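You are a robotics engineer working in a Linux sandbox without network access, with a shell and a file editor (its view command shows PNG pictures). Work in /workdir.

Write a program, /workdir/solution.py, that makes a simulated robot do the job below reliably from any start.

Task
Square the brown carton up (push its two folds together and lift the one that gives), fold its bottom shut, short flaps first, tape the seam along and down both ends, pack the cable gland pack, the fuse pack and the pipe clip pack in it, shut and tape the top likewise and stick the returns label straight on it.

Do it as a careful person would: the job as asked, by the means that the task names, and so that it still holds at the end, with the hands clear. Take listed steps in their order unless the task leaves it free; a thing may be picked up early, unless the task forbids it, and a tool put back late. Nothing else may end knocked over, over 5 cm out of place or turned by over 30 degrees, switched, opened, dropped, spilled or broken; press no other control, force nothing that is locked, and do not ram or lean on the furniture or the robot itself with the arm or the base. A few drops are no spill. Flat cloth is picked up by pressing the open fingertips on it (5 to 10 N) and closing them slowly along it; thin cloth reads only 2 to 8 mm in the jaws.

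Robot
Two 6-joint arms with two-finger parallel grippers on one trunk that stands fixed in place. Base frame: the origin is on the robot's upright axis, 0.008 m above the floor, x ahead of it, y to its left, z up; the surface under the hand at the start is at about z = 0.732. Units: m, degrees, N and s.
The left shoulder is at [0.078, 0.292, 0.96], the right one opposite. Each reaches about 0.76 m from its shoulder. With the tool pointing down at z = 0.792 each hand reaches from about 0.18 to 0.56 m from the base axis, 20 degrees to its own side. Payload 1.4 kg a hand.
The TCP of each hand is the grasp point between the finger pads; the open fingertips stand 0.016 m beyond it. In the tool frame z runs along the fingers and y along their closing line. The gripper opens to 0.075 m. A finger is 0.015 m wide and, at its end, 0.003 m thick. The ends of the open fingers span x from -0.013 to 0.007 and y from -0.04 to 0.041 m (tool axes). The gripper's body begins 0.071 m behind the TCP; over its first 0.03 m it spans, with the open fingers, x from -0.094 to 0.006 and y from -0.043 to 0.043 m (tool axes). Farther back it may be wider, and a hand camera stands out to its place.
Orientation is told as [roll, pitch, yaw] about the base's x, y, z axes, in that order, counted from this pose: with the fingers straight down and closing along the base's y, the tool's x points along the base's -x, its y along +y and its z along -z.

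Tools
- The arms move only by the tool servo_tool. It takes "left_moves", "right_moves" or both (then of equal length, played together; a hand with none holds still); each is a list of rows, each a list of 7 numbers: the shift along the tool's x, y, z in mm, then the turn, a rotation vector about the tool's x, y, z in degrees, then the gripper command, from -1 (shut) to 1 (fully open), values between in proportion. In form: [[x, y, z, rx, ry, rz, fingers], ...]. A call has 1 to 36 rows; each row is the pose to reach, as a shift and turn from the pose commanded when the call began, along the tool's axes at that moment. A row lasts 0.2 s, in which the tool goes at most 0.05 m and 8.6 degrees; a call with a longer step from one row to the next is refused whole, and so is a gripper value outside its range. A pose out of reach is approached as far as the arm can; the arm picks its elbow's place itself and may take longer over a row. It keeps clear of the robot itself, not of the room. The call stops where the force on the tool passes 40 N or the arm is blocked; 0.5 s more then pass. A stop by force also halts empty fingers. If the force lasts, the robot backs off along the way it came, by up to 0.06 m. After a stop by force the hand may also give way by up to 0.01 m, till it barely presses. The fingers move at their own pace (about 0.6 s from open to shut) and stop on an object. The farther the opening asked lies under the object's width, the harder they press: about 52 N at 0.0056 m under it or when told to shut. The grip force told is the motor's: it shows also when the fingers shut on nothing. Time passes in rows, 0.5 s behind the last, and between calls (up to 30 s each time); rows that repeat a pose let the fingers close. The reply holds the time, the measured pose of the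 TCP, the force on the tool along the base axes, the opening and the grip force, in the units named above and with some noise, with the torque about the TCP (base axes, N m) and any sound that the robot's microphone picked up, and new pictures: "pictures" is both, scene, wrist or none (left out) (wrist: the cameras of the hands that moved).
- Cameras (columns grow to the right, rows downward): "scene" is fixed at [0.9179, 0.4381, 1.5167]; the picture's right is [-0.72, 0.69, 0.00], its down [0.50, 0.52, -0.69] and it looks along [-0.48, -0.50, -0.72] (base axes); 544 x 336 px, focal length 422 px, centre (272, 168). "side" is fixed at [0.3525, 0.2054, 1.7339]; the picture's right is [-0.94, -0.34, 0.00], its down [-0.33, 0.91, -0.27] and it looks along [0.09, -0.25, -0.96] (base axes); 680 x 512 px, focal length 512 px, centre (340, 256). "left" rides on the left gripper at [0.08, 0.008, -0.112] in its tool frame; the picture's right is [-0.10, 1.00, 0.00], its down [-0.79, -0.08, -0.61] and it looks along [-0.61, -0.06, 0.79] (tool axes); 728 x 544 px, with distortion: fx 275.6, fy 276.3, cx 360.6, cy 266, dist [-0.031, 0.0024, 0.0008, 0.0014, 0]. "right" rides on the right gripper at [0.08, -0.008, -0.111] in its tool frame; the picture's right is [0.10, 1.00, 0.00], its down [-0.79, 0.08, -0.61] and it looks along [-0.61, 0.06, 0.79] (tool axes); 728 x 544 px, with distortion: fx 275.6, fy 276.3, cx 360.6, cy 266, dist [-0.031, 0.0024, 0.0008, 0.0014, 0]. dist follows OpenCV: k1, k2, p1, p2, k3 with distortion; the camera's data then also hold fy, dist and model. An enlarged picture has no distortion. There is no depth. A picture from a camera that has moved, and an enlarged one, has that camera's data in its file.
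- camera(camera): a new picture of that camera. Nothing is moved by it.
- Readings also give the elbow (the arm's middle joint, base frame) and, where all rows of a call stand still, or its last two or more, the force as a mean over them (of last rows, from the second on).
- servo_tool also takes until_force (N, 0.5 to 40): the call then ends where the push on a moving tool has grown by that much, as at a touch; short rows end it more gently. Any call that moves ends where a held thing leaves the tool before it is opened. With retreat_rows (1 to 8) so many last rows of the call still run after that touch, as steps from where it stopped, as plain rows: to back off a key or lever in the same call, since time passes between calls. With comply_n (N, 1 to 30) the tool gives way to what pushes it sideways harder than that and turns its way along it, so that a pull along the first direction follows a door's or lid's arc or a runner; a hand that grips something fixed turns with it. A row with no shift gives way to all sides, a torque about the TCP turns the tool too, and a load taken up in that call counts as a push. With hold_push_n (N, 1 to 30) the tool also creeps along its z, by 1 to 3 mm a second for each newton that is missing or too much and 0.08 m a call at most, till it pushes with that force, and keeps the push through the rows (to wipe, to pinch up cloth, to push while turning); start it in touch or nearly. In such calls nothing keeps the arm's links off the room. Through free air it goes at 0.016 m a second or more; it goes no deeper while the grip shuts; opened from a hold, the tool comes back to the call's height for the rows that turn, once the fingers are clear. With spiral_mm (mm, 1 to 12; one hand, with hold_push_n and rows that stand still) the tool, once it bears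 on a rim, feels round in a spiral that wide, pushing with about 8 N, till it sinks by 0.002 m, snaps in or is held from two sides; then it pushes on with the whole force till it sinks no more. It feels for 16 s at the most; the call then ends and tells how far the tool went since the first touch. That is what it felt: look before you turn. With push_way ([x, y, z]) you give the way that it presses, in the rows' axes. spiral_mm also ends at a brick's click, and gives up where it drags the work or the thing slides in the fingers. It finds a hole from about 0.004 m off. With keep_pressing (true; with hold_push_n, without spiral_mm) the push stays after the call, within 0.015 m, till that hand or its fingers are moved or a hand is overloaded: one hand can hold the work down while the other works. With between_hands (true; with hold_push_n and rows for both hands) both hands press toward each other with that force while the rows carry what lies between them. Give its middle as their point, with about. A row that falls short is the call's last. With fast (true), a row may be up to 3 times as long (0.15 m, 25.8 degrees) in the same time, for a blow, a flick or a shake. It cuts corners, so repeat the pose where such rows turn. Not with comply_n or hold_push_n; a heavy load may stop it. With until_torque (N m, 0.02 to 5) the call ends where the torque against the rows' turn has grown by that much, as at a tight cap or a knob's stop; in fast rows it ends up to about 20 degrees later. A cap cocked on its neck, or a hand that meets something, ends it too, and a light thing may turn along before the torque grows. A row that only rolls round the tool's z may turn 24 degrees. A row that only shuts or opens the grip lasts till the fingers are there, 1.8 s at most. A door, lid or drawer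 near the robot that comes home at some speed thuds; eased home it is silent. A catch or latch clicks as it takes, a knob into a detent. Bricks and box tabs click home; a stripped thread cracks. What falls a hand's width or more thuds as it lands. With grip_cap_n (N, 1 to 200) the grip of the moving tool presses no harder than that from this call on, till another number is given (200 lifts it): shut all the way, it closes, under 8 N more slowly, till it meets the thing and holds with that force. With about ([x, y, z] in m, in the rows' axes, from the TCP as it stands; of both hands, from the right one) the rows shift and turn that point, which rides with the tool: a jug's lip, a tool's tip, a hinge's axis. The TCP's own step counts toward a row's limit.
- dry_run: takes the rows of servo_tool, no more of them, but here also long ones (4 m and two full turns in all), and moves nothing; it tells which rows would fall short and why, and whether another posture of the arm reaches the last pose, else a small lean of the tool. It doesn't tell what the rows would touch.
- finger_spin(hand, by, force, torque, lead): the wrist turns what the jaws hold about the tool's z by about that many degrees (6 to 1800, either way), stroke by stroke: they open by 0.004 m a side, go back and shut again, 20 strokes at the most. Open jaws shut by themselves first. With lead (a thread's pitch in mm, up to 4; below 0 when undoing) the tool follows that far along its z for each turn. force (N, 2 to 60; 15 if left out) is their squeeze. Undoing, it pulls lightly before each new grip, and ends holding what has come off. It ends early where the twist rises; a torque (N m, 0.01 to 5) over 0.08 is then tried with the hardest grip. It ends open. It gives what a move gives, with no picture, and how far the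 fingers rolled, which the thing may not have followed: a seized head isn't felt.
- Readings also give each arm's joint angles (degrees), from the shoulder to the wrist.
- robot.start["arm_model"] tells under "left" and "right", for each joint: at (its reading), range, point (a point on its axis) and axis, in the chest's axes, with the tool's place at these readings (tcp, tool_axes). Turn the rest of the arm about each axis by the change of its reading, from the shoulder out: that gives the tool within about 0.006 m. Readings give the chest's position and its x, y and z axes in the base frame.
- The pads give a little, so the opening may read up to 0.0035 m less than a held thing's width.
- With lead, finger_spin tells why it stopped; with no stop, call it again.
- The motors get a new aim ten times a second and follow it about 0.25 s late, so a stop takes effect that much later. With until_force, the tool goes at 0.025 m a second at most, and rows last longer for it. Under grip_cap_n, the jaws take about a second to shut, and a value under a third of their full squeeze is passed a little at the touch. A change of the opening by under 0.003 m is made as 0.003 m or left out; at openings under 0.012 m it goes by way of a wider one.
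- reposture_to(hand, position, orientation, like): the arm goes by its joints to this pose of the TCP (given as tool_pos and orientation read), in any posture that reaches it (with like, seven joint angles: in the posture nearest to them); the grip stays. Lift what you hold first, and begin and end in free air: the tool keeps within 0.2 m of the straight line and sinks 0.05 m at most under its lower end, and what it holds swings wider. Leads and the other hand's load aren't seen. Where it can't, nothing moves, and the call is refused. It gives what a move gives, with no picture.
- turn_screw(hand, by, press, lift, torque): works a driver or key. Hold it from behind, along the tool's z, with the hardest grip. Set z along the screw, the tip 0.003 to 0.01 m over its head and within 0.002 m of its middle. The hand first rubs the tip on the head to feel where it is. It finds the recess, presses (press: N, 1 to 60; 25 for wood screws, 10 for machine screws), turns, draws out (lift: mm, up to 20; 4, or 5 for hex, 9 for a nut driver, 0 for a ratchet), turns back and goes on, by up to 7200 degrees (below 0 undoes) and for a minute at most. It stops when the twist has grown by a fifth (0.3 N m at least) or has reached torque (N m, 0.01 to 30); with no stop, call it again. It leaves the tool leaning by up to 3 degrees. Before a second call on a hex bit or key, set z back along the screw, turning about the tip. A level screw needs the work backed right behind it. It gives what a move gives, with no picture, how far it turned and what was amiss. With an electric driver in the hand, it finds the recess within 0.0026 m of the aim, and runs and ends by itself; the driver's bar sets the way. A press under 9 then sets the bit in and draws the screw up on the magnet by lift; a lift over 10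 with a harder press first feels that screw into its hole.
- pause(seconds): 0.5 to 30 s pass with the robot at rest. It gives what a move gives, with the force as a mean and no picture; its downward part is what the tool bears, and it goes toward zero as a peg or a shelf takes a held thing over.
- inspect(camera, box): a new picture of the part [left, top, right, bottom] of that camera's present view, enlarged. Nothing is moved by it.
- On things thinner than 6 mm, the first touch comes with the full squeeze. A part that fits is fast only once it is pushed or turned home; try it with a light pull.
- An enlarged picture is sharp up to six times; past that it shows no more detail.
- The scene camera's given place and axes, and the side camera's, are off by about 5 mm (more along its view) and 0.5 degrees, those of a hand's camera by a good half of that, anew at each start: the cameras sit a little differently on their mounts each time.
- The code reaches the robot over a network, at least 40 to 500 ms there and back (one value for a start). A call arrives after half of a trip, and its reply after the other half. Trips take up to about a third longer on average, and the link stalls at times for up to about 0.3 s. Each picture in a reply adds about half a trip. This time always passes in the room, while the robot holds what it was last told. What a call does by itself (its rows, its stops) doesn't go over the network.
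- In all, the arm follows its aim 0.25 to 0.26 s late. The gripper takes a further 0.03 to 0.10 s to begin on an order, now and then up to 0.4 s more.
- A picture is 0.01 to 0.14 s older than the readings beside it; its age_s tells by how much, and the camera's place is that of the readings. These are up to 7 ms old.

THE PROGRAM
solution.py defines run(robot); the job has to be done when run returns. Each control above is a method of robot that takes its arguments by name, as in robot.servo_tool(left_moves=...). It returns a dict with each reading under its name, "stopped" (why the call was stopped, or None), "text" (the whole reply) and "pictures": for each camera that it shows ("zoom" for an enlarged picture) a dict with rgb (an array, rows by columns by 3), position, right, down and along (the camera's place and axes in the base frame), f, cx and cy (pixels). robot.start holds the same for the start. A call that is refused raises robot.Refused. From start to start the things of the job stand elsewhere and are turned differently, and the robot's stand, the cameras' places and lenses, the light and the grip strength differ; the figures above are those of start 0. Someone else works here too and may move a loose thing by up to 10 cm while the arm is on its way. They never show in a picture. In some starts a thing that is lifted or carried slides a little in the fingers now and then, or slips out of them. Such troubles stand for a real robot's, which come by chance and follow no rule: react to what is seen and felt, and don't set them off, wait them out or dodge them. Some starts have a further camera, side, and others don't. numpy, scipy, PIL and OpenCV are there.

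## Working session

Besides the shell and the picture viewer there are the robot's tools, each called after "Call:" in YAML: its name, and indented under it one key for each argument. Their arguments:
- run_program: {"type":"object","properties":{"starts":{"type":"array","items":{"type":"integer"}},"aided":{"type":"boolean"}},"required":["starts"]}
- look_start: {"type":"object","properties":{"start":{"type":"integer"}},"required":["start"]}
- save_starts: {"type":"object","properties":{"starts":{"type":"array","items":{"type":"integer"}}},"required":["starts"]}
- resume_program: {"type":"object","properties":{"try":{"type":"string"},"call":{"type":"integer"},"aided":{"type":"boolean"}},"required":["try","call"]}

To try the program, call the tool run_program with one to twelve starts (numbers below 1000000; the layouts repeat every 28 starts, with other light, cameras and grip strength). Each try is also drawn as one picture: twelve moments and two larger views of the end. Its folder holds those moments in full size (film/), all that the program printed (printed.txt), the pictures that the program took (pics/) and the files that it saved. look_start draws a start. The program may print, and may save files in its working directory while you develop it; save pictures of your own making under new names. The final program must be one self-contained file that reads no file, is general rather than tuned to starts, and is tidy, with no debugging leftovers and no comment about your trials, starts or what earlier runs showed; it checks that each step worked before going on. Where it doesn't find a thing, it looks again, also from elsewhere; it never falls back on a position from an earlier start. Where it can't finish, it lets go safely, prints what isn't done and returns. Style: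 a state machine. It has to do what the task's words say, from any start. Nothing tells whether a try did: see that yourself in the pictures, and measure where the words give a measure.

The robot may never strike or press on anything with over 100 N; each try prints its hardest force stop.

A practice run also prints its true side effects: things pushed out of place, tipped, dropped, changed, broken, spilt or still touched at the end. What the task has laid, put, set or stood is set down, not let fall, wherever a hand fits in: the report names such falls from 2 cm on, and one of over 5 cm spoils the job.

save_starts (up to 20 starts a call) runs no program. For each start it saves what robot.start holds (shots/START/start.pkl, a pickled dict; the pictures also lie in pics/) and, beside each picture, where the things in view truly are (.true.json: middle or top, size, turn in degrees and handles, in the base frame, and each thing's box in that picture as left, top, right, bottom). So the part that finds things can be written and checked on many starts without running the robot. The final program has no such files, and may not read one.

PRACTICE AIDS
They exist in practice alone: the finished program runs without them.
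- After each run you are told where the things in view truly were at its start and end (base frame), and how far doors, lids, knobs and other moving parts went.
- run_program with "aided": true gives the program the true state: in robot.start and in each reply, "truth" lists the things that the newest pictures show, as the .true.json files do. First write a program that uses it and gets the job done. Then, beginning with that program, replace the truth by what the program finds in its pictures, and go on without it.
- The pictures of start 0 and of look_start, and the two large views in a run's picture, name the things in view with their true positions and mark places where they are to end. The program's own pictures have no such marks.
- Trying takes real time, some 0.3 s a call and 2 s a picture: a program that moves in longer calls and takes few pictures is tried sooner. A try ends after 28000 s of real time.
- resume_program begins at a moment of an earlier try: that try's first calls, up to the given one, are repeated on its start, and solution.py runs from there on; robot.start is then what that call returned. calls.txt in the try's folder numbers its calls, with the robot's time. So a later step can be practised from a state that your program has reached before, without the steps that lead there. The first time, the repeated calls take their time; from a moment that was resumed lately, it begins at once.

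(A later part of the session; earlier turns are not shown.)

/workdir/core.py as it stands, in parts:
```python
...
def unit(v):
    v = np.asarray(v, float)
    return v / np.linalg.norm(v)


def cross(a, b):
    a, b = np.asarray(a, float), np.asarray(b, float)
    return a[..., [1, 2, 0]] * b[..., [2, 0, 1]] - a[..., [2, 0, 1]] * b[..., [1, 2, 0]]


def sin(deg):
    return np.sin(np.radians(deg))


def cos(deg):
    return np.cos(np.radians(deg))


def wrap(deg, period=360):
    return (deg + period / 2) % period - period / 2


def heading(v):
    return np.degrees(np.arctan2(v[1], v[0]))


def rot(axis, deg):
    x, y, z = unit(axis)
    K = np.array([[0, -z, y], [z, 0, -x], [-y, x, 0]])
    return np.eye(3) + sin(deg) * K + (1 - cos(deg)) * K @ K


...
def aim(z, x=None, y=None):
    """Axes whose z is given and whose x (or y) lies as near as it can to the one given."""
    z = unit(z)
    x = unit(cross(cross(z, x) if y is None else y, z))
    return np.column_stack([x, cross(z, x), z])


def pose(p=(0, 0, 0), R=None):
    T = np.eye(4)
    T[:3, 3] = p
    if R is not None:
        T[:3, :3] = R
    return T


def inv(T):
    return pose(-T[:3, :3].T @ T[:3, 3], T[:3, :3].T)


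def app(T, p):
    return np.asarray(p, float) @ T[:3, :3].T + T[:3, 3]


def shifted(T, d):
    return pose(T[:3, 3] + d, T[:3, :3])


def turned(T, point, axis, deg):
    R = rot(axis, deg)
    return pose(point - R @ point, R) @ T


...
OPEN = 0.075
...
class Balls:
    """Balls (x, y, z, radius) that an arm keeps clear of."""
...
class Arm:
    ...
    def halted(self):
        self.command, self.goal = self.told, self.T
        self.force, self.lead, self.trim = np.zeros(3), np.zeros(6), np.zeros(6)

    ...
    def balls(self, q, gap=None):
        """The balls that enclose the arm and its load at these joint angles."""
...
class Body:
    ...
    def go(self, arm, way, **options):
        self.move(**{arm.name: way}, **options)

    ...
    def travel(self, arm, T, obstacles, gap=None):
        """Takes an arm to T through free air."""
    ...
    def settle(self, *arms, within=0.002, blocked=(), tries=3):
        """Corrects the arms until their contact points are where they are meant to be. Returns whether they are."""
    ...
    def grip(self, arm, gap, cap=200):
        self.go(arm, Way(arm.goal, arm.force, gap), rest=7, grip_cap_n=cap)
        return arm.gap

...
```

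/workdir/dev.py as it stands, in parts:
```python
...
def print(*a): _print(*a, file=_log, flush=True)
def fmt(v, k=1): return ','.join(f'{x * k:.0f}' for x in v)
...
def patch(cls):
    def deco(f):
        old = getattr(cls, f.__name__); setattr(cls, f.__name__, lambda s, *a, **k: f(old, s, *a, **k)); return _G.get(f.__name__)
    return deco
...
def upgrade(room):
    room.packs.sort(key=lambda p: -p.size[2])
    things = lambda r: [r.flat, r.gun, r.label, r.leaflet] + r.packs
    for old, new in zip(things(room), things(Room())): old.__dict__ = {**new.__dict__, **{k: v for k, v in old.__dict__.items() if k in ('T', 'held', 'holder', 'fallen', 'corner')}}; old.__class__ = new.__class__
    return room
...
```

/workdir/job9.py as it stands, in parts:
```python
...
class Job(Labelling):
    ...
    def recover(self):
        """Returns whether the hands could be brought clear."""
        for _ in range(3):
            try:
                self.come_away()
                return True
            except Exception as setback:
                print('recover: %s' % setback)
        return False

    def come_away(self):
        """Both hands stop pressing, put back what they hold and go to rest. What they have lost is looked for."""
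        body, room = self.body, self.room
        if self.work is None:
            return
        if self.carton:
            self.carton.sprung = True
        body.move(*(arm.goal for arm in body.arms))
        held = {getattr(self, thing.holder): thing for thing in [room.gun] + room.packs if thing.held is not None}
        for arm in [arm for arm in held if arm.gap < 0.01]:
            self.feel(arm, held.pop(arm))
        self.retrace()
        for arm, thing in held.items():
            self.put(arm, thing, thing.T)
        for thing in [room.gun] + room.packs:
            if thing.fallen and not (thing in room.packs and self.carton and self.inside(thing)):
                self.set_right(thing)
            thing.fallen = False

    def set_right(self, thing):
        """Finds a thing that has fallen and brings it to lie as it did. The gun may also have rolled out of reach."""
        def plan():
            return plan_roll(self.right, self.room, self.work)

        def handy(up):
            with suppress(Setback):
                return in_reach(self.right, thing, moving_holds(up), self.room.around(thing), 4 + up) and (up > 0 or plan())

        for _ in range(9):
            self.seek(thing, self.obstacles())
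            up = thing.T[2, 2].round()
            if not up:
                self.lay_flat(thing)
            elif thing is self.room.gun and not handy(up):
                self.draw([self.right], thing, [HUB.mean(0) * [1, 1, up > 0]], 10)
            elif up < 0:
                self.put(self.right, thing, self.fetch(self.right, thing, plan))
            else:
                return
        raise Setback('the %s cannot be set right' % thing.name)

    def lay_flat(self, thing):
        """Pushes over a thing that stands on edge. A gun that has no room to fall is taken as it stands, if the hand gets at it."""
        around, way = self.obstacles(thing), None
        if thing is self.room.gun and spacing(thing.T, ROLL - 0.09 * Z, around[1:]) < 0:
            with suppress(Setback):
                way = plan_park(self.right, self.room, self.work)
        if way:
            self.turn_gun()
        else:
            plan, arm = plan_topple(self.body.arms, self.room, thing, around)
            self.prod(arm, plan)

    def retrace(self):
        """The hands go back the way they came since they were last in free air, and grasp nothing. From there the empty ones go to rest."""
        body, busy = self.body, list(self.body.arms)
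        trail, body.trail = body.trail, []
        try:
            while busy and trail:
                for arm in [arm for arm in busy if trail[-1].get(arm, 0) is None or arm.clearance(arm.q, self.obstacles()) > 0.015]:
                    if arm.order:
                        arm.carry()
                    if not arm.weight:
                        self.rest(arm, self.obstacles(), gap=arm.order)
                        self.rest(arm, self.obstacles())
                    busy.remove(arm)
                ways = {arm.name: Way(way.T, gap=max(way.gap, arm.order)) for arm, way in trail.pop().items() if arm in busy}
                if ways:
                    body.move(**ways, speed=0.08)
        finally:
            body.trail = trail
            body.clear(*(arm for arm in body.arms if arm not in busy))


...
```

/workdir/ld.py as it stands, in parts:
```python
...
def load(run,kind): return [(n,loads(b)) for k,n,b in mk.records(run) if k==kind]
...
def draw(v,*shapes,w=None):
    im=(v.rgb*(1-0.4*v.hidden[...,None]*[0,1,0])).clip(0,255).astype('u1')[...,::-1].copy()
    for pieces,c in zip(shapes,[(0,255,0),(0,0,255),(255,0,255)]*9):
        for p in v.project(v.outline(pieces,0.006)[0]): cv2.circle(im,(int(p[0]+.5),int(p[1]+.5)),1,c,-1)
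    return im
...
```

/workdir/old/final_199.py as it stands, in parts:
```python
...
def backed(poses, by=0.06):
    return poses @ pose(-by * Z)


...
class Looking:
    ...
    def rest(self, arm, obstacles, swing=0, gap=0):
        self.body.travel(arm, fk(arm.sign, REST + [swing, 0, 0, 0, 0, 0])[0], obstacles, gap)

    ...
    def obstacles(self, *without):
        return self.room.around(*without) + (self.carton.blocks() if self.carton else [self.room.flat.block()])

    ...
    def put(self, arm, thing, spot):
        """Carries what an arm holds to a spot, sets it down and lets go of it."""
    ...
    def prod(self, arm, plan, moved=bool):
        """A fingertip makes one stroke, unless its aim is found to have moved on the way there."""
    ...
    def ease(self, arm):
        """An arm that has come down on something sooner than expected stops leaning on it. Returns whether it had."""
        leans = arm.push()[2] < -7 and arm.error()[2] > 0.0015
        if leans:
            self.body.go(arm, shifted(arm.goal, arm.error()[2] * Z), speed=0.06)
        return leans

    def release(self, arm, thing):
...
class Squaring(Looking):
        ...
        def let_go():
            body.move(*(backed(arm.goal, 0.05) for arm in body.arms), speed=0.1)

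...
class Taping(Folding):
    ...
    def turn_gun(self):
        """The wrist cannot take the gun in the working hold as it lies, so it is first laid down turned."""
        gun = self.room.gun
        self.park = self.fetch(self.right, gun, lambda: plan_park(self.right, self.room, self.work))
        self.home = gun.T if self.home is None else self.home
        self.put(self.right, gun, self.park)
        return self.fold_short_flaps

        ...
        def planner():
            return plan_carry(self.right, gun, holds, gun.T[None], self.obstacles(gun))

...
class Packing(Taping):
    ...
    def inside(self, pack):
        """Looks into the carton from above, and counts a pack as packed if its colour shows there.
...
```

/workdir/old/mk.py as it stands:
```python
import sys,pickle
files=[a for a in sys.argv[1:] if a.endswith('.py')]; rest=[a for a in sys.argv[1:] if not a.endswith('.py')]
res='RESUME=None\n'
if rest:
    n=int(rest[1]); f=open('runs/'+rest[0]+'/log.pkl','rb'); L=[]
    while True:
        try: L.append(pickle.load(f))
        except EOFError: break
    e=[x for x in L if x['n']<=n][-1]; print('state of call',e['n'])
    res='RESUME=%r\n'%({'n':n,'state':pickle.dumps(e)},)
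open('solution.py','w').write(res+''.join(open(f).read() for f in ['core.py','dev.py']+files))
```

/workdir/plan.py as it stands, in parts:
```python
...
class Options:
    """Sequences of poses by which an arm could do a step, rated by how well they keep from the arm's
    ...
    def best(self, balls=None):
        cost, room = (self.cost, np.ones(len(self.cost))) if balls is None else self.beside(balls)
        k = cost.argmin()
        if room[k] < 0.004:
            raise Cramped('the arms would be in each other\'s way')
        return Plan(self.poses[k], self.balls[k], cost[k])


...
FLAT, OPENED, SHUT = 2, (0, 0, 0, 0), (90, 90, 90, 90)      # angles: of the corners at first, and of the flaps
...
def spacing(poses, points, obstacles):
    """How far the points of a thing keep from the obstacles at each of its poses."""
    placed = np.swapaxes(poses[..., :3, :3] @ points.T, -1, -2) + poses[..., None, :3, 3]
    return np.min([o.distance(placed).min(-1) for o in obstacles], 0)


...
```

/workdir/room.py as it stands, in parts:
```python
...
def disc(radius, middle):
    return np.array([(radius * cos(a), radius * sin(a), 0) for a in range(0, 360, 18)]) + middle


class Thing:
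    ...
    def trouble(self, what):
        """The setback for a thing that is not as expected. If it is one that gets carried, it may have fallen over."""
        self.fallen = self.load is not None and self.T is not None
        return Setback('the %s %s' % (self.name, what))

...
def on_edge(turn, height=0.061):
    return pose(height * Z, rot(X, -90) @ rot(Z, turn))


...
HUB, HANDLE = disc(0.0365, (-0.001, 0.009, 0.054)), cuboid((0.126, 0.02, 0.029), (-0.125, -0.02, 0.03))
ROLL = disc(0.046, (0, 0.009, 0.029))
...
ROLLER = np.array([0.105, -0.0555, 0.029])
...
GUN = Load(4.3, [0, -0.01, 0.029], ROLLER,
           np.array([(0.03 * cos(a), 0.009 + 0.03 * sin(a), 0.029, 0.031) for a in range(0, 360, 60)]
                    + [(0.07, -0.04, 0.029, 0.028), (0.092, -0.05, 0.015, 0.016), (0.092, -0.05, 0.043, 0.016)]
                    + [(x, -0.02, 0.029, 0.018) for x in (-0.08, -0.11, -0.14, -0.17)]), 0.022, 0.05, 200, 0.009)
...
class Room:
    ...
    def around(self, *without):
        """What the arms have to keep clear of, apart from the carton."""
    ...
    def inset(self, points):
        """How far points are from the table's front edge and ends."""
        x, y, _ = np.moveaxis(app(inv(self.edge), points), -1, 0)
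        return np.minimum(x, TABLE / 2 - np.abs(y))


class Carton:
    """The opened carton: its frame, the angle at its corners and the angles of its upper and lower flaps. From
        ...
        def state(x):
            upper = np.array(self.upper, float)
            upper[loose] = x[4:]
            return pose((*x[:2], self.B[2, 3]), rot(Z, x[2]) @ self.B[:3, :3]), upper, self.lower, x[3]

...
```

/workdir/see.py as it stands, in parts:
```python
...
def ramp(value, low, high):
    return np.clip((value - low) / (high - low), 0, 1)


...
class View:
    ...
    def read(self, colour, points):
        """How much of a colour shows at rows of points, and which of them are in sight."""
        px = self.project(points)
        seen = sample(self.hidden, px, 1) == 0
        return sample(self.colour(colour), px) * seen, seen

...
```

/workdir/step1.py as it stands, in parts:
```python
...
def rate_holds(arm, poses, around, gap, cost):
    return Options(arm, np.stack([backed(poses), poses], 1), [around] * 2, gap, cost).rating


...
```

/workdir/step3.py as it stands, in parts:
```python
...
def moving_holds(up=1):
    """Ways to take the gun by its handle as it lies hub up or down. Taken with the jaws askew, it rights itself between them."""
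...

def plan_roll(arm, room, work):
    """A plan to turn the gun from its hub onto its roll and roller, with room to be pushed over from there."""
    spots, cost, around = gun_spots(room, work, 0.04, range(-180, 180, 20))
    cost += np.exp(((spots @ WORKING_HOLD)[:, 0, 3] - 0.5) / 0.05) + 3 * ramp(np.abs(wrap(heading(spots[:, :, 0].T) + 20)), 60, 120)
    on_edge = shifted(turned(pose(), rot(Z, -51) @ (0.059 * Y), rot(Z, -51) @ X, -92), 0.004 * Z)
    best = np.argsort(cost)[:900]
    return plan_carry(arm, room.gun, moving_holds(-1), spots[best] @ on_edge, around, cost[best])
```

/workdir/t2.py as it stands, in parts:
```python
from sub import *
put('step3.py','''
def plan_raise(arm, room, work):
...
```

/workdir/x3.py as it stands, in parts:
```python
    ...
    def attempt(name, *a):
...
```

```bash
cd /workdir && grep -n "^class Gun" -A62 room.py | cut -d- -f2-; sed -n 1,77p plan.py; cat > t.py <<'EOF'
exec(open('ld.py').read())
import time
job=state('201_start551','square')['job']; room=upgrade(job.room); gun=room.gun; gun.held=None; gun.fallen=True
job.carton = Carton(pose((.428,-.094,.86), rot(Z, -43)), 92, SHUT, OPENED)
print(room.edge[:3,3],heading(room.edge[:,0]))
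for up in (1,-1):
  P=pose() if up>0 else pose((0,0,.054),rot(X,180))
  for x,y in ((.42,-.45),(.5,-.45),(.55,-.35),(.6,-.5),(.45,-.6),(.68,-.4)):
    r=[]
    for yaw in range(-180,180,20):
        gun.T=pose((x,y,room.z),rot(Z,yaw))@P; h=moving_holds(up)
        try: r.append('%4.1f'%min(99,rate_holds(job.right,gun.T@h.taken,room.around(gun),gun.load.gap,h.cost).min()))
        except Setback: r.append('   -')
    print(up,x,y,' '.join(r))
EOF
timeout 300 python3 t.py
```

```text
119:class Gun(Thing):
    """The tape gun also rests on its hub, or on edge in three ways. More rarely it is propped up by something."""

    def fallen_poses(self, views, z):
        postures = [pose(), pose(0.057 * Z, rot(Y, -3) @ rot(X, 180)), on_edge(-22), on_edge(51, 0.059), on_edge(187, 0.053)]
        postures += [on_edge(turn) for turn in range(-12, 45, 9)]
        postures = [shifted(T, app(T, ROLL.mean(0)) * [-1, -1, 0]) for T in postures]
        shown, step = [paints(view) for view in views], np.array([0.02, 0.02, 10])

        def unlike(x, posture):
            """How little the blue and the tape in the pictures coincide with where they would show."""
            T = place(x * step, z) @ posture
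            counts = sum(apart(view.T, T)[0] ** 2 * np.bincount((4 * painted(view, T) + image).ravel(), minlength=16)
                         for view, image in zip(views, shown)).reshape(4, 4)[1:, 1:]
            both = counts.diagonal()
            return 1 - np.sqrt(np.prod((both + 0.1)[:2] / (counts.sum(0) + counts.sum(1) - both + 8)[:2]))

        def refined(x, posture):
            best = minimize(unlike, x, posture, 'Nelder-Mead', tol=0.03, options={'initial_simplex': x + np.eye(4, 3)})
            return 1 - best.fun, best.x, posture

        spots = [spot for colour in ('tape', 'blue') for spot in patches(views, colour, *WHOLE_TABLE, z + 0.055, 0.1)]
        guesses = [[*spot[:2], yaw] / step for spot in spots for yaw in range(0, 360, 15)]
        found = [refined(x, posture) for posture in postures[:5] for x in sorted(guesses, key=lambda x: unlike(x, posture))[:2]]
        for _, x, _ in sorted(found, key=lambda one: -one[0])[:1]:
            found += [refined(x, posture) for posture in postures]
        return [(score, place(x * step, z) @ posture) for score, x, posture in found]


def paints(view):
    """A small picture of the gun's colours. Paler brown may be glare on the tape or card before it, and is left blank."""
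    masks = [view.hidden > 0] + [view.colour(name) > 0.4 for name in ('blue', 'tape', 'brown')]
    return np.select(masks, [0, BLUE, TAPE, 0], PLAIN)[::3, ::3]


def painted(view, T):
    """A small picture of what would show of the gun at a pose, and of its surroundings."""
    image, eye = np.zeros_like(view.hidden[::3, ::3]), app(inv(T), view.T[:3, 3]) - ROLL.mean(0)
    for corners, paint, _ in GUN_PARTS[:1] + sorted(GUN_PARTS[1:], key=lambda part: part[2] @ eye):
        cv2.fillConvexPoly(image, cv2.convexHull(np.int32(view.project(app(T, corners)) * 8 / 3)), paint, shift=3)
    return image


LEFT_PART, MIDDLE_PART = ((0.05, -0.3), (0.9, 0.7)), ((0.2, -0.45), (0.72, 0.25))
RIGHT_PART, BACK_PART = ((-0.05, -0.85), (0.85, -0.1)), ((0.4, -0.6), (1.0, 0.45))
WHOLE_TABLE = (0, -0.85), (0.9, 0.7)
TABLE, LABEL_HEIGHT = 1.38, 0.0755
HUB, HANDLE = disc(0.0365, (-0.001, 0.009, 0.054)), cuboid((0.126, 0.02, 0.029), (-0.125, -0.02, 0.03))
ROLL = disc(0.046, (0, 0.009, 0.029))
SLANT = pose(R=rot(X, -29.5))
TAPE_STRIPS = [(out, np.linspace(0.114 * out - 0.041 * Z, 0.114 * out - 0.017 * Z, 6)) for out in (X, -X)]
TAPE_STRIPS.append((-Z, np.linspace((-0.09, 0, -0.054), (0.09, 0, -0.054), 12)))
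ROLLER = np.array([0.105, -0.0555, 0.029])

# The space round the gun and its parts: their corners, their paint, and the side from which they cover the others.
BLUE, TAPE, PLAIN = 1, 2, 3
GUN_PARTS = [(cuboid((0.42, 0.22, 0.14), (-0.03, 0, 0.029)), PLAIN, None),
             (np.array([(-0.082, -0.035, 0), (-0.082, 0.021, 0), (0.03, 0.021, 0), (0.112, -0.058, 0)]), PLAIN, -20 * Z),
             (HUB - 0.05 * Z, BLUE, -10 * Z), (HUB, BLUE, 10 * Z), (HANDLE, BLUE, -X)]
GUN_PARTS += [(np.vstack([outline - 0.024 * Z, outline + 0.024 * Z]), TAPE, 0 * X)
              for outline in (disc(0.053, ROLL.mean(0)), disc(0.01, ROLLER), np.array([(0.045, 0.037, 0.029), ROLLER - 0.012 * X]))]

# What matters in carrying a thing: its weight and middle, its working point, balls that enclose it, its width


# ---------------------------------------------------------------- choosing how to hold the tool

ATTITUDES = np.array([rot(Z, az) @ rot(Y, -lean) @ rot(Z, spin - az) @ DOWN for lean in range(0, 91, 10)
                      for az in np.linspace(0, 360, max(1, round(36 * sin(lean))), endpoint=False)
                      for spin in range(0, 360, 15)])


def at(points, R, contact=TIP):
    """Tool poses, one for each attitude and point, that bring the contact to the points."""
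    points = np.reshape(points, (-1, 3))
    T = np.zeros(R.shape[:-2] + (len(points), 4, 4))
    T[..., :3, :3] = R[..., None, :, :]
    T[..., :3, 3] = points - (R @ contact)[..., None, :]
    T[..., 3, 3] = 1
    return T


class Options:
    """Sequences of poses by which an arm could do a step, rated by how well they keep from the arm's
    limits and from the obstacles, which are given for each pose. The fingers' ends may touch things."""

    def __init__(self, arm, poses, obstacles, gaps=0.0, cost=0.0, most=400, touch=True):
        poses = np.asarray(poses)
        free = arm.leeway(poses).min(1)
        cost = cost + 3 * np.exp(-free.clip(0) / 7)
        order = np.array([k for k in np.argsort(cost) if free[k] > 3], int)
        if len(order) > most:
            order = order[(np.linspace(0, 1, most) ** 2 * (len(order) - most)).astype(int) + np.arange(most)]
        if not len(order):
            raise Cramped('the %s arm cannot reach' % arm.name)
        q = ik(arm.sign, poses[order])[0]
        balls = np.stack([arm.balls(q[:, k], g) for k, g in enumerate(np.broadcast_to(gaps, q.shape[1]))], 1)
        rest = np.delete(balls, [0, 1, 10, 11], -2) if touch else balls
        wanted = np.linalg.norm(rest[0, 0, :, :3] - app(poses[order[0], 0], TIP), axis=-1)
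        wanted = np.clip(0.3 * wanted, 0.005 if touch else 0.02, 0.03)
        room = np.min([(o.distance(rest[:, k, :, :3]) - rest[:, k, :, 3]) / wanted
                       for k, some in enumerate(obstacles) for o in some + TRUNK], (0, 2))
        fits = room > -0.1
        if not fits.any():
            raise Cramped('the %s arm has no room' % arm.name)
        self.poses, self.balls = poses[order][fits], balls[fits]
        self.cost = (cost[order] + 3 * np.exp(-3 * room))[fits]
        self.rating = np.full(len(poses), np.inf)
        self.rating[order[fits]] = self.cost

    def beside(self, balls):
        """The costs with the other arm's balls, given for each pose, in the way."""
        room = np.min([(Balls(theirs).distance(mine[..., :3]) - mine[..., 3]).min(1)
                       for mine, theirs in zip(np.swapaxes(self.balls, 0, 1), cycle(balls))], 0)
        return self.cost + 4 * np.exp(-room / 0.015), room

    def best(self, balls=None):
        cost, room = (self.cost, np.ones(len(self.cost))) if balls is None else self.beside(balls)
        k = cost.argmin()
        if room[k] < 0.004:
            raise Cramped('the arms would be in each other\'s way')
        return Plan(self.poses[k], self.balls[k], cost[k])


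Plan = namedtuple('Plan', 'poses balls cost')


def together(a, b):
    """The best plans for two arms that go through their poses side by side."""
    found = []
    for i in {0, a.beside(b.balls[b.cost.argmin()])[0].argmin()}:
        for _ in range(2):
            j = b.beside(a.balls[i])[0].argmin()
            cost = a.beside(b.balls[j])[0]
            i = cost.argmin()
        found.append((cost[i] + b.cost[j], j))
    j = min(found)[1]
    return a.best(b.balls[j]), Plan(b.poses[j], b.balls[j], b.cost[j])


[ 0.275 -0.132  0.733] -1.77635683940025e-15
1 0.42 -0.45  3.4  3.2  3.2  0.9  0.1  0.0  0.0  0.0  0.0  0.0  0.0  0.0  0.1  1.6  3.2  3.4  3.4  3.4
1 0.5 -0.45  3.8  3.8  3.5  1.2  0.1  0.0  0.0  0.0  0.0  0.0  0.0  0.0  0.1  0.8  3.8  3.9  3.9  3.9
1 0.55 -0.35  5.8  5.4  4.6  3.9  0.4  0.1  0.0  0.0  0.0  0.0  0.0  0.0  0.1  0.7  2.9  4.4  4.5  6.1
1 0.6 -0.5    -  8.3  6.9  3.6  0.8  0.1  0.0  0.0  0.0  0.0  0.1  0.8  3.0  8.6 12.2 13.1    -    -
1 0.45 -0.6  4.0  3.8  1.3  0.1  0.0  0.0  0.0  0.0  0.0  0.0  0.0  0.2  1.4  4.3  4.3  4.3  4.3  4.3
1 0.68 -0.4    -    -    -    -    - 13.7  1.2  0.3  0.1  0.1  0.2  1.1  7.9    -    -    -    -    -
-1 0.42 -0.45  3.5  3.4  3.4  1.3  0.1  0.0  0.0  0.0  0.2  1.0  0.0  0.0  0.3  3.1  3.2  3.4  3.4  3.6
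-1 0.5 -0.45  4.3  4.3  4.3  2.6  0.1  0.0  0.0  0.0  0.0  0.0  0.0  0.0  0.1  1.7  3.8  4.0  4.3  4.3
-1 0.55 -0.35    -    -    -  6.5  1.3  0.2  0.0  0.0  0.0  0.0  0.0  0.0  0.0  0.3  3.8  4.3  4.4  5.3
-1 0.6 -0.5    -    - 14.6 12.0  3.0  0.7  0.0  0.0  0.0  0.0  0.0  0.1  0.9  4.5  7.9    -    -    -
-1 0.45 -0.6  5.1  4.9  4.4  0.6  0.0  0.0  0.0  0.0  0.0  0.0  0.0  0.1  1.3  4.0  4.3  4.7  5.8  5.7
-1 0.68 -0.4    -    -    -    -    -    -  6.3  0.3  0.1  0.0  0.0  0.2  2.6  8.2 12.8    -    -    -
```

```bash
cd /workdir && cmp solution.py old/final_199.py && sed -n 258,345p job0.py; for f in backed aim blend rim spacing turned on_edge way_out wrap ramp; do grep -h -A9 "^def $f(" core.py plan.py see.py room.py step?.py | awk 'NR>1 && /^(def|class|[A-Z#])/{exit} NF{print}'; done; grep -n "cramped\|class Cramped" -A1 *.py | grep -v "^solution\|^dev\|^t[0-9]*.py\|^dry" | head -20; cat da
```

```text
                self.look_at(left, pack.T[:3, 3], (0.25, 0.33))
                self.sight(pack)
        self.put(left, pack, self.fetch(left, pack, lambda: plan(left, [Balls(np.insert(claimed, 3, 0.01, 1))])))

    def feel(self, arm, thing):
        """Looks how a thing lies in the hand, if it is still there. Returns how far it has slid, or None if that does not show."""
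        was, thing.held = thing.held, None
        arm.carry()
        if not arm.gap > 0.01 > arm.order:
            if app(arm.T, TIP)[2] > self.room.z + 0.05:
                thing.T, thing.fallen = place(spot_of(arm.T @ inv(was)), self.room.z), True
            return np.inf
        seen = thing.find_hold(self.eyes.view(arm.name), arm.T, was)
        thing.held = was if seen is None else seen
        thing.burden(arm, thing.held)
        return None if seen is None else apart(was, seen)[0]

    def prod(self, arm, plan, moved=bool):
        """A fingertip makes one stroke, unless its aim is found to have moved on the way there."""
        self.rest(self.body.other(arm), self.obstacles(), -20)
        self.body.travel(arm, plan.poses[0], self.obstacles(), 0)
        if not moved():
            self.body.settle(arm)
            self.body.go(arm, [*plan.poses[1:], plan.poses[0]], speed=0.04)
            self.rest(arm, self.obstacles())

    def ease(self, arm):
        """An arm that has come down on something sooner than expected stops leaning on it. Returns whether it had."""
        leans = arm.push()[2] < -7 and arm.error()[2] > 0.0015
        if leans:
            self.body.go(arm, shifted(arm.goal, arm.error()[2] * Z), speed=0.06)
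        return leans

    def release(self, arm, thing):
        arm.carry()
        thing.held = None
        self.body.go(arm, shifted(arm.goal, max(0, arm.error()[2] - 0.001) * Z))
        with suppress(Setback):
            self.body.grip(arm, thing.load.gap, thing.load.force)
        self.body.clear(arm)
        back = backed(arm.goal)
        self.body.go(arm, [back, shifted(back, max(0, self.room.z + thing.size[2] + 0.02 - app(back, TIP)[2]) * Z)], speed=0.1)
        self.body.clear(arm)

    def moved(self):
        """Whether the carton is seen to have been moved since the last look."""
        was = self.carton.B
        return self.glimpse() and apart(was, self.carton.B)[0] > 0.007

    def look_at(self, arm, point, distances, steep=0.55):
        obstacles = self.obstacles()
        self.body.travel(arm, self.lookouts(arm, point, distances, obstacles, steep).best().poses[0], obstacles)

    def stand_by(self, arm, blocks):
        """An arm goes to rest as near to the work as it can without being in the way of these blocks."""
        swing = next((swing for swing in (10, 0, -10, -20, -30) if arm.clearance(REST + [swing, 0, 0, 0, 0, 0], blocks, 0) > 0.06), -40)
        self.rest(arm, self.obstacles(), swing)

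    def check_hold(self, arm, thing):
        self.feel(arm, thing)
        if thing.held is None:
            raise Setback('the %s has slipped from the hand' % thing.name)
def backed(poses, by=0.06):
    return poses @ pose(-by * Z)
def aim(z, x=None, y=None):
    """Axes whose z is given and whose x (or y) lies as near as it can to the one given."""
    z = unit(z)
    x = unit(cross(cross(z, x) if y is None else y, z))
    return np.column_stack([x, cross(z, x), z])
def blend(A, B, t):
    w = rotvec(A[:3, :3].T @ B[:3, :3])
    R = A[:3, :3] @ Rotation.from_rotvec(w * t, degrees=True).as_matrix()
    return pose(A[:3, 3] * (1 - t) + B[:3, 3] * t, R)
def rim(length, width, z=0.0):
    """Points all round a rectangle."""
    t = np.linspace(-0.5, 0.5, 9)
    return np.array([p for a in t for b in (-0.5, 0.5) for p in ((a * length, b * width, z), (b * length, a * width, z))])
def spacing(poses, points, obstacles):
    """How far the points of a thing keep from the obstacles at each of its poses."""
    placed = np.swapaxes(poses[..., :3, :3] @ points.T, -1, -2) + poses[..., None, :3, 3]
    return np.min([o.distance(placed).min(-1) for o in obstacles], 0)
def turned(T, point, axis, deg):
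    R = rot(axis, deg)
    return pose(point - R @ point, R) @ T
def on_edge(turn, height=0.061):
    return pose(height * Z, rot(X, -90) @ rot(Z, turn))
def way_out(arm, by=0.06):
    """A pose back along the fingers, or more upward where the arm's limits are in the way."""
    poses = np.array([shifted(arm.goal, by * unit(up * Z - arm.goal[:3, 2])) for up in (0, 0.5, 1, 2, 4)])
    return poses[np.minimum(arm.leeway(poses), 2).argmax()]
def wrap(deg, period=360):
    return (deg + period / 2) % period - period / 2
def ramp(value, low, high):
    return np.clip((value - low) / (high - low), 0, 1)
core.py:27:class Cramped(Setback):
core.py-28-    """An arm cannot do a step where things are now."""
--
--
job0.py:17:        self.torn = self.cramped = False
job0.py-18-        self.carton = self.work = self.home = self.park = None
--
job1.py:202:        for play in (0.35 if self.cramped else 1, 1, 1):
job1.py:203:            B, self.cramped = self.locate(loose), False
job1.py-204-            off, turn = (B - self.work)[:2, 3] / play, (heading(B[:, 0]) - heading(self.work[:, 0])) / play
--
job9.py:30:                self.cramped = isinstance(setback, Cramped)
job9.py-31-                go_on = self.recover() and setbacks[name] < MOST_SETBACKS
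--
--
--
--
#!/bin/sh
python3 dry.py "$@" | sed 's/check_label ok [0-9]*s//; s/st[01]:[012]\.[0-9]//g; s/aside. //g; s/slide2 //; s/reach([a-z_]* r -[0-9])//g; s/SETBACK //' | tr '\n' ';' | tr -s ' ' | cut -c1-2500
```

```bash
cd /workdir && mkdir -p old/src199 && cp core.py plan.py see.py room.py step?.py job?.py old/src199/ && python3 - <<'EOF'
s=open('step3.py').read()
new='''def plan_tow(arm, room, around):
    """Poses by which a hand takes the fallen gun by its handle, however it lies, and leads it over the table: nearer,
    into the open, and round until the handle points toward the robot. None if there is no such way."""
    gun, home, hub = room.gun.T, np.array([0.48, -0.47, room.z]), app(room.gun.T, ROLL.mean(0))
    moves = [(0 * X, swing) for swing in range(-120, 121, 30)]
    moves += [(length * rot(Z, turn) @ X, swing) for _, swing in moves for length in (0.07, 0.14, 0.24) for turn in range(0, 360, 30)]
    paths = np.array([[shifted(turned(gun, hub, Z, t * swing), t * shift) for t in np.linspace(0, 1, 7)] for shift, swing in moves])
    ends, outline = paths[:, -1], np.vstack([disc(0.055, ROLL.mean(0) + z * Z) for z in (-0.029, 0.029)] + [ROLLER, HANDLE])
    landing = ROLL - 0.09 * Z * (abs(gun[2, 2]) < 0.5)
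    free = np.min([spacing(paths[:, 2:], outline, around[1:]).min(1), spacing(ends, landing, around[1:]),
                   [room.inset(app(T, landing)).min() for T in ends]], 0)
    cost = (np.linalg.norm((ends[:, :3, 3] - home)[:, :2], axis=1) + 0.5 * ramp(np.abs(wrap(heading(ends[:, :, 0].T) + 15)), 40, 180)
            + 0.1 * np.exp(-free / 0.01))
    holds, strain = [], []
    for back, tilt, facing in product((0.11, 0.14, 0.168), range(-40, 71, 10), (-1, 1)):
        point, across = app(gun, (-back, -0.02, 0.03)), cross(Z, gun[:3, 0])
        fingers = sin(tilt) * gun[:3, 0] - cos(tilt) * unit(cross(gun[:3, 0], across))
        holds.append(inv(gun) @ pose([*point[:2], max(point[2] - 0.004, room.z + 0.021)], aim(fingers, y=facing * across)))
        strain.append(((tilt - 15) / 40) ** 2 + 10 * back)
    head = [Balls(np.c_[app(gun, GUN.balls[:9, :3]), GUN.balls[:9, 3]])]
    for k in [k for k in cost.argsort() if cost[k] < cost[4] - 0.04][:120]:
        poses = paths[k] @ np.array(holds)[:, None]
        with suppress(Setback):
            plan = Options(arm, np.concatenate([backed(poses[:, :1]), poses, backed(poses[:, -1:])], 1),
                           [around + head] * 2 + [around] * 7, OPEN, np.array(strain)).best()
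            if plan.cost < 6:
                return plan.poses[:-1]


'''
s=s.replace('def plan_roll(',new+'def plan_roll(')
open('step3.py','w').write(s)

s=open('job9.py').read()
s=s.replace('''                self.draw([self.right], thing, [HUB.mean(0) * [1, 1, up > 0]], 10)
''','''                if not self.tow():
                    self.draw([self.right], thing, [HUB.mean(0) * [1, 1, up > 0]], 10)
''')
a=s.index('    def lay_flat'); b=s.index('    def retrace')
s=s[:a]+'''    def lay_flat(self, thing):
        """Pushes over a thing that stands on edge. A gun that has no room to fall or is too far off is first taken elsewhere."""
        around, gun = self.obstacles(thing), thing is self.room.gun
        hemmed_in = gun and spacing(thing.T, ROLL - 0.09 * Z, around[1:]) < 0
        stroke = attempt(plan_topple, self.body.arms, self.room, thing, around)
        if hemmed_in and attempt(plan_park, self.right, self.room, self.work):
            self.turn_gun()
        elif not (gun and (hemmed_in or not stroke) and self.tow()):
            if not stroke:
                raise thing.trouble('is out of reach')
            self.prod(*stroke[::-1])

    def tow(self):
        """The right hand leads the gun over the table by its handle. Returns whether it had a way to do that."""
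        body, arm, gun = self.body, self.right, self.room.gun
        poses = plan_tow(arm, self.room, self.obstacles(gun))
        if poses is None:
            return False
        self.rest(self.left, self.obstacles(), -20)
        body.travel(arm, poses[0], self.obstacles(), OPEN)
        body.settle(arm)
        body.go(arm, poses[1], speed=0.06)
        self.ease(arm)
        if body.grip(arm, 0) > 0.01:
            body.go(arm, list(poses[2:]), speed=0.08)
            gun.T = poses[-1] @ inv(poses[1]) @ gun.T
        self.release(arm, gun)
        return True

'''+s[b:]
s=s.replace('''                print('recover: %s' % setback)
        return False
''','''                print('recover: %s' % setback)
        with suppress(Exception):
            self.let_go()
        return False
''')
s=s.replace('''    def come_away(self):
        """Both hands stop pressing, put back what they hold and go to rest. What they have lost is looked for."""
''','''    def let_go(self):
        """Both hands stop pressing, put back what they hold and go to rest."""
''')
s=s.replace('''            self.put(arm, thing, thing.T)
        for thing in [room.gun] + room.packs:
            if thing.fallen and not (thing in room.packs and self.carton and self.inside(thing)):
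''','''            self.put(arm, thing, thing.T)

    def come_away(self):
        """The hands let go, and what they have lost is looked for."""
        self.let_go()
        for thing in [self.room.gun] + self.room.packs:
            if thing.fallen and not (thing in self.room.packs and self.carton and self.inside(thing)):
''')
open('job9.py','w').write(s)
s=open('plan.py').read()
s=s.replace('''def together(a, b):''','''def attempt(planner, *arguments):
    """What a planner finds, or None."""
    with suppress(Setback):
        return planner(*arguments)


def together(a, b):''')
open('plan.py','w').write(s)
EOF
grep -n "def trouble" -A4 room.py; grep -c "attempt" old/final_199.py; grep -n "def inset" -A4 room.py; cat > t.py <<'EOF'
exec(open('ld.py').read())
import time
for run,B in (('201_start547',(.431,-.087,.862)),):
  job=state(run,'square')['job']; room=upgrade(job.room); gun=room.gun; gun.held=None; gun.fallen=True
  job.carton = Carton(pose(B, rot(Z, -43)), 92, SHUT, OPENED)
  P={'up':pose(),'down':pose(0.057 * Z, rot(Y, -3) @ rot(X, 180)),'e-22':on_edge(-22),'e51':on_edge(51,.059),'e187':on_edge(187,.053)}
  for name,x,y,yaw in [('down',.856,-.5,-45),('down',.39,-.43,-127),('down',.42,-.45,180),('up',.6,-.5,150),('down',.6,-.4,170),('e-22',.8,-.5,-20),('e51',.78,-.55,-40),('e187',.8,-.45,0),('e-22',.777,-.352,80),('e-22',.45,-.27,120),('down',.7,-.75,-60),('up',.35,-.85,-100)]:
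    gun.T=pose((x,y,room.z),rot(Z,yaw))@P[name]; t=time.time(); out=''
    for k in range(3):
        p=plan_tow(job.right,room,job.obstacles(gun))
        if p is None: out+=' None'; break
        h=inv(gun.T)@p[1]; gun.T=p[-1]@inv(h); out+=' | hold %.0f z%s -> %s %.0f'%(h[0,3]*1000,fmt(p[1,:3,2],100),fmt(gun.T[:2,3],1000),heading(gun.T[:,0]))
    print(name,x,y,yaw,out,'%.1fs'%(time.time()-t))
EOF
timeout 400 python3 t.py
```

```text
19:    def trouble(self, what):
20-        """The setback for a thing that is not as expected. If it is one that gets carried, it may have fallen over."""
21-        self.fallen = self.load is not None and self.T is not None
22-        return Setback('the %s %s' % (self.name, what))
23-
2
242:    def inset(self, points):
243-        """How far points are from the table's front edge and ends."""
244-        x, y, _ = np.moveaxis(app(inv(self.edge), points), -1, 0)
245-        return np.minimum(x, TABLE / 2 - np.abs(y))
246-
down 0.856 -0.5 -45  None 0.2s
down 0.39 -0.43 -127  | hold -110 z-3,-4,-100 -> 450,-456 -67 | hold -110 z15,-36,-92 -> 498,-488 23 None 0.4s
down 0.42 -0.45 180  | hold -110 z12,-0,-99 -> 488,-474 -90 | hold -110 z-0,-5,-100 -> 482,-467 -30 None 0.3s
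up 0.6 -0.5 150  None 0.2s
down 0.6 -0.4 170  None 0.1s
e-22 0.8 -0.5 -20  | hold -111 z74,-27,-62 -> 549,-490 -50 | hold -111 z34,-41,-85 -> 488,-455 -50 None 0.3s
e51 0.78 -0.55 -40  None 0.1s
e187 0.8 -0.45 0  None 0.1s
e-22 0.777 -0.352 80  None 0.1s
e-22 0.45 -0.27 120  | hold -111 z-10,18,-98 -> 435,-448 30 | hold -111 z46,26,-85 -> 480,-486 -0 None 0.3s
down 0.7 -0.75 -60  | hold -168 z40,-69,-60 -> 571,-539 0 | hold -110 z39,0,-92 -> 455,-469 -30 None 0.3s
up 0.35 -0.85 -100  | hold -110 z-6,-34,-94 -> 473,-651 -40 | hold -110 z26,-22,-94 -> 473,-511 -40 None 0.3s
```

```bash
cd /workdir && grep -n "attempt" old/final_199.py; sed -i 's/def attempt(planner/def if_possible(planner/' plan.py && sed -i 's/attempt(plan_/if_possible(plan_/' job9.py && python3 - <<'EOF'
s=open('step3.py').read()
a=s.index("    holds, strain = [], []\n    for back, tilt, facing"); b=s.index('def plan_roll(')
s=s[:a]+'''    holds, strain = [], []
    for back, tilt, facing, roll in product((0.11, 0.14, 0.17), range(-40, 81, 10), (-1, 1), (-20, -10, 0, 10, 20)):
        point, across = app(gun, (-back, -0.02, 0.03)), rot(gun[:3, 0], roll) @ unit(cross(Z, gun[:3, 0]))
        fingers = sin(tilt) * gun[:3, 0] - cos(tilt) * cross(gun[:3, 0], across)
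        holds.append(inv(gun) @ pose([*point[:2], max(point[2] - 0.004, room.z + 0.021 + 0.03 * sin(abs(roll)))], aim(fingers, y=facing * across)))
        strain.append(((tilt - 15) / 50) ** 2 + (roll / 10) ** 2 + 10 * back)
    holds, head = np.array(holds), [Balls(np.c_[app(gun, GUN.balls[:9, :3]), GUN.balls[:9, 3]])]
    strain = rate_holds(arm, gun @ holds, around + head, 0.06, np.array(strain))
    good, better = strain.argsort()[:min(40, np.isfinite(strain).sum())], cost < cost[4] - 0.04
    poses = (paths[better, None] @ holds[good, None]).reshape(-1, 7, 4, 4)
    poses = np.concatenate([backed(poses[:, :1]), poses, backed(poses[:, -1:])], 1)
    return Options(arm, poses, [around] * 9, 0.06, np.add.outer(15 * cost[better], strain[good]).ravel()).best()


'''+s[b:]
s=s.replace(" toward the robot. None if there is no such way.\"\"\""," toward the robot.\"\"\"").replace('"""Poses by which a hand takes the fallen','"""A hand takes the fallen')
open('step3.py','w').write(s)
s=open('job9.py').read()
s=s.replace('''        poses = plan_tow(arm, self.room, self.obstacles(gun))
        if poses is None:
            return False
''','''        plan = if_possible(plan_tow, arm, self.room, self.obstacles(gun))
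        if not plan:
            return False
        poses = plan.poses[:-1]
''').replace("body.travel(arm, poses[0], self.obstacles(), OPEN)","body.travel(arm, poses[0], self.obstacles(), 0.06)")
open('job9.py','w').write(s)
s=open('t.py').read()
s=s.replace("p=plan_tow(job.right,room,job.obstacles(gun))\n        if p is None: out+=' None'; break","""try: pl=plan_tow(job.right,room,job.obstacles(gun)); p=pl.poses[:-1]
        except Setback as e: out+=' '+str(e)+str(traceback.extract_tb(e.__traceback__)[2].name); break""")
open('t.py','w').write(s)
EOF
timeout 400 python3 t.py
```

```text
1010:    """The carton before it is squared. An attempt at that may leave it ajar."""
2176:        With each attempt the right finger meets its fold at another height."""
down 0.856 -0.5 -45  | hold -169 z72,-41,-56 -> 607,-499 15 | hold -110 z38,10,-92 -> 476,-500 -45 the right arm cannot reach__init__ 0.6s
down 0.39 -0.43 -127  | hold -110 z7,10,-99 -> 452,-460 -97 | hold -110 z-1,-5,-100 -> 498,-488 23 the right arm cannot reach__init__ 0.8s
down 0.42 -0.45 180  | hold -110 z12,-0,-99 -> 488,-474 -90 | hold -110 z-0,-22,-97 -> 473,-469 30 the right arm cannot reach__init__ 0.8s
up 0.6 -0.5 150  the right arm cannot reachrate_holds 0.1s
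down 0.6 -0.4 170  the right arm cannot reachrate_holds 0.1s
e-22 0.8 -0.5 -20  | hold -141 z63,-23,-74 -> 549,-490 -50 | hold -111 z34,-41,-85 -> 488,-455 -50 the right arm cannot reach__init__ 0.6s
e51 0.78 -0.55 -40  the right arm cannot reachrate_holds 0.1s
e187 0.8 -0.45 0  the right arm cannot reachrate_holds 0.1s
e-22 0.777 -0.352 80  the right arm cannot reachrate_holds 0.1s
e-22 0.45 -0.27 120  | hold -111 z-10,18,-98 -> 435,-448 30 | hold -111 z46,26,-85 -> 480,-486 -0 the right arm cannot reach__init__ 0.6s
down 0.7 -0.75 -60  | hold -170 z46,-52,-72 -> 571,-539 0 | hold -110 z39,0,-92 -> 455,-469 -30 the right arm cannot reach__init__ 0.7s
up 0.35 -0.85 -100  | hold -110 z-6,-34,-94 -> 473,-651 -40 | hold -110 z26,-22,-94 -> 473,-511 -40 the right arm cannot reach__init__ 0.7s
```

```bash
cd /workdir && cat > x547.py <<'EOF'

@patch(Job)
def run(old, job, state):
    room = job.room; gun = room.gun
    job.carton = Carton(pose((.431, -.087, .862), rot(Z, -43)), 92, SHUT, OPENED)
    for arm in job.body.arms: arm.halted(); arm.adrift = True
    job.home = gun.T
    gun.T = pose((.6, -.5, room.z)); gun.fallen = True
    print('recover', job.recover())
    job.turn_gun()
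EOF
python3 mk.py 201_start547 square as=park_gun x547.py
```

```text
resume 201_start547 77
```

Call:
resume_program:
  try: "200_start547"
  call: 345
  aided: true

```text
start 547: the program ran to its end; ended at 626 s after 80 calls; force stops 0; side effects: none; picture: runs/203_start547/film.png
truly, at the start (base frame, m): brown carton middle [0.476, -0.08, 0.737], turned -91.0 degrees; cable gland pack middle [0.307, 0.097, 0.755], turned -174.0 degrees; brown carton inside top [0.432, -0.08, 0.814], turned -91.0 degrees; fuse pack middle [0.309, 0.205, 0.745], turned -107.0 degrees; pipe clip pack middle [0.458, 0.253, 0.754], turned -90.0 degrees; returns label middle [0.566, 0.209, 0.81], turned -63.0 degrees; brown carton left bottom flap middle [0.392, -0.044, 0.743], turned to 0.0 degrees (shut 90.0, open 0.0); brown carton front bottom flap middle [0.387, -0.079, 0.737], turned to 0.0 degrees (shut 90.0, open 0.0); brown carton back bottom flap middle [0.385, -0.229, 0.746], turned to 0.0 degrees (shut 90.0, open 0.0); brown carton left wall middle [0.477, -0.045, 0.743], turned to 2.0 degrees (shut 90.0, open 0.0); brown carton right bottom flap middle [0.389, -0.264, 0.739], turned to -0.0 degrees (shut 90.0, open 0.0); brown carton back wall middle [0.474, -0.23, 0.746], turned to 178.0 degrees (shut 90.0, open 0.0); label feeder middle [0.589, 0.221, 0.773], turned -63.0 degrees; brown carton right wall middle [0.473, -0.265, 0.739], turned to 2.0 degrees (shut 90.0, open 0.0); brown carton left top flap middle [0.562, -0.046, 0.743], turned to 0.0 degrees (shut 90.0, open 0.0); brown carton front top flap middle [0.565, -0.082, 0.737], turned to 0.0 degrees (shut 90.0, open 0.0)
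truly, at the end (base frame, m): brown carton middle [0.364, -0.062, 0.862], turned -39.0 degrees; cable gland pack middle [0.363, 0.398, 0.755], turned 135.0 degrees; brown carton inside top [0.412, -0.002, 0.906], turned -39.0 degrees; fuse pack middle [0.309, 0.205, 0.745], turned -107.0 degrees; pipe clip pack middle [0.458, 0.253, 0.754], turned -90.0 degrees; returns label middle [0.566, 0.209, 0.81], turned -63.0 degrees; brown carton left wall middle [0.327, 0.066, 0.862], turned to 87.4 degrees (shut 90.0, open 0.0); brown carton left bottom flap middle [0.356, 0.041, 0.908], turned to 90.0 degrees (shut 90.0, open 0.0); blue tape gun middle [0.502, -0.166, 0.762], turned 25.0 degrees; brown carton back bottom flap middle [0.441, 0.025, 0.912], turned to 90.3 degrees (shut 90.0, open 0.0); brown carton back wall middle [0.465, 0.054, 0.862], turned to 92.6 degrees (shut 90.0, open 0.0); brown carton left top flap middle [0.327, 0.066, 0.777], turned to 0.0 degrees (shut 90.0, open 0.0); brown carton front bottom flap middle [0.388, -0.032, 0.912], turned to 90.3 degrees (shut 90.0, open 0.0); brown carton right wall middle [0.502, -0.073, 0.862], turned to 87.4 degrees (shut 90.0, open 0.0); brown carton right top flap middle [0.502, -0.073, 0.777], turned to 0.3 degrees (shut 90.0, open 0.0); brown carton right bottom flap middle [0.473, -0.048, 0.908], turned to 90.0 degrees (shut 90.0, open 0.0)
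truly, parts that move: brown carton left bottom flap turns from 90 (shut) to 0 (open) degrees: 0 at the start, 0 to 90 on the way, 90 at the end; brown carton front bottom flap turns from 90 (shut) to 0 (open) degrees: 0 at the start, 0 to 90.3 on the way, 90.3 at the end; brown carton back bottom flap turns from 90 (shut) to 0 (open) degrees: 0 at the start, 0 to 90.3 on the way, 90.3 at the end; brown carton left wall turns from 90 (shut) to 0 (open) degrees: 2 at the start, 2 to 87.5 on the way, 87.4 at the end; brown carton right bottom flap turns from 90 (shut) to 0 (open) degrees: -0 at the start, -0 to 90 on the way, 90 at the end; brown carton back wall turns from 90 (shut) to 0 (open) degrees: 178 at the start, 92.5 to 178 on the way, 92.6 at the end; brown carton right wall turns from 90 (shut) to 0 (open) degrees: 2 at the start, 2 to 87.5 on the way, 87.4 at the end; brown carton left top flap turns from 90 (shut) to 0 (open) degrees: 0 at the start, 0 to 0 on the way, 0 at the end
```

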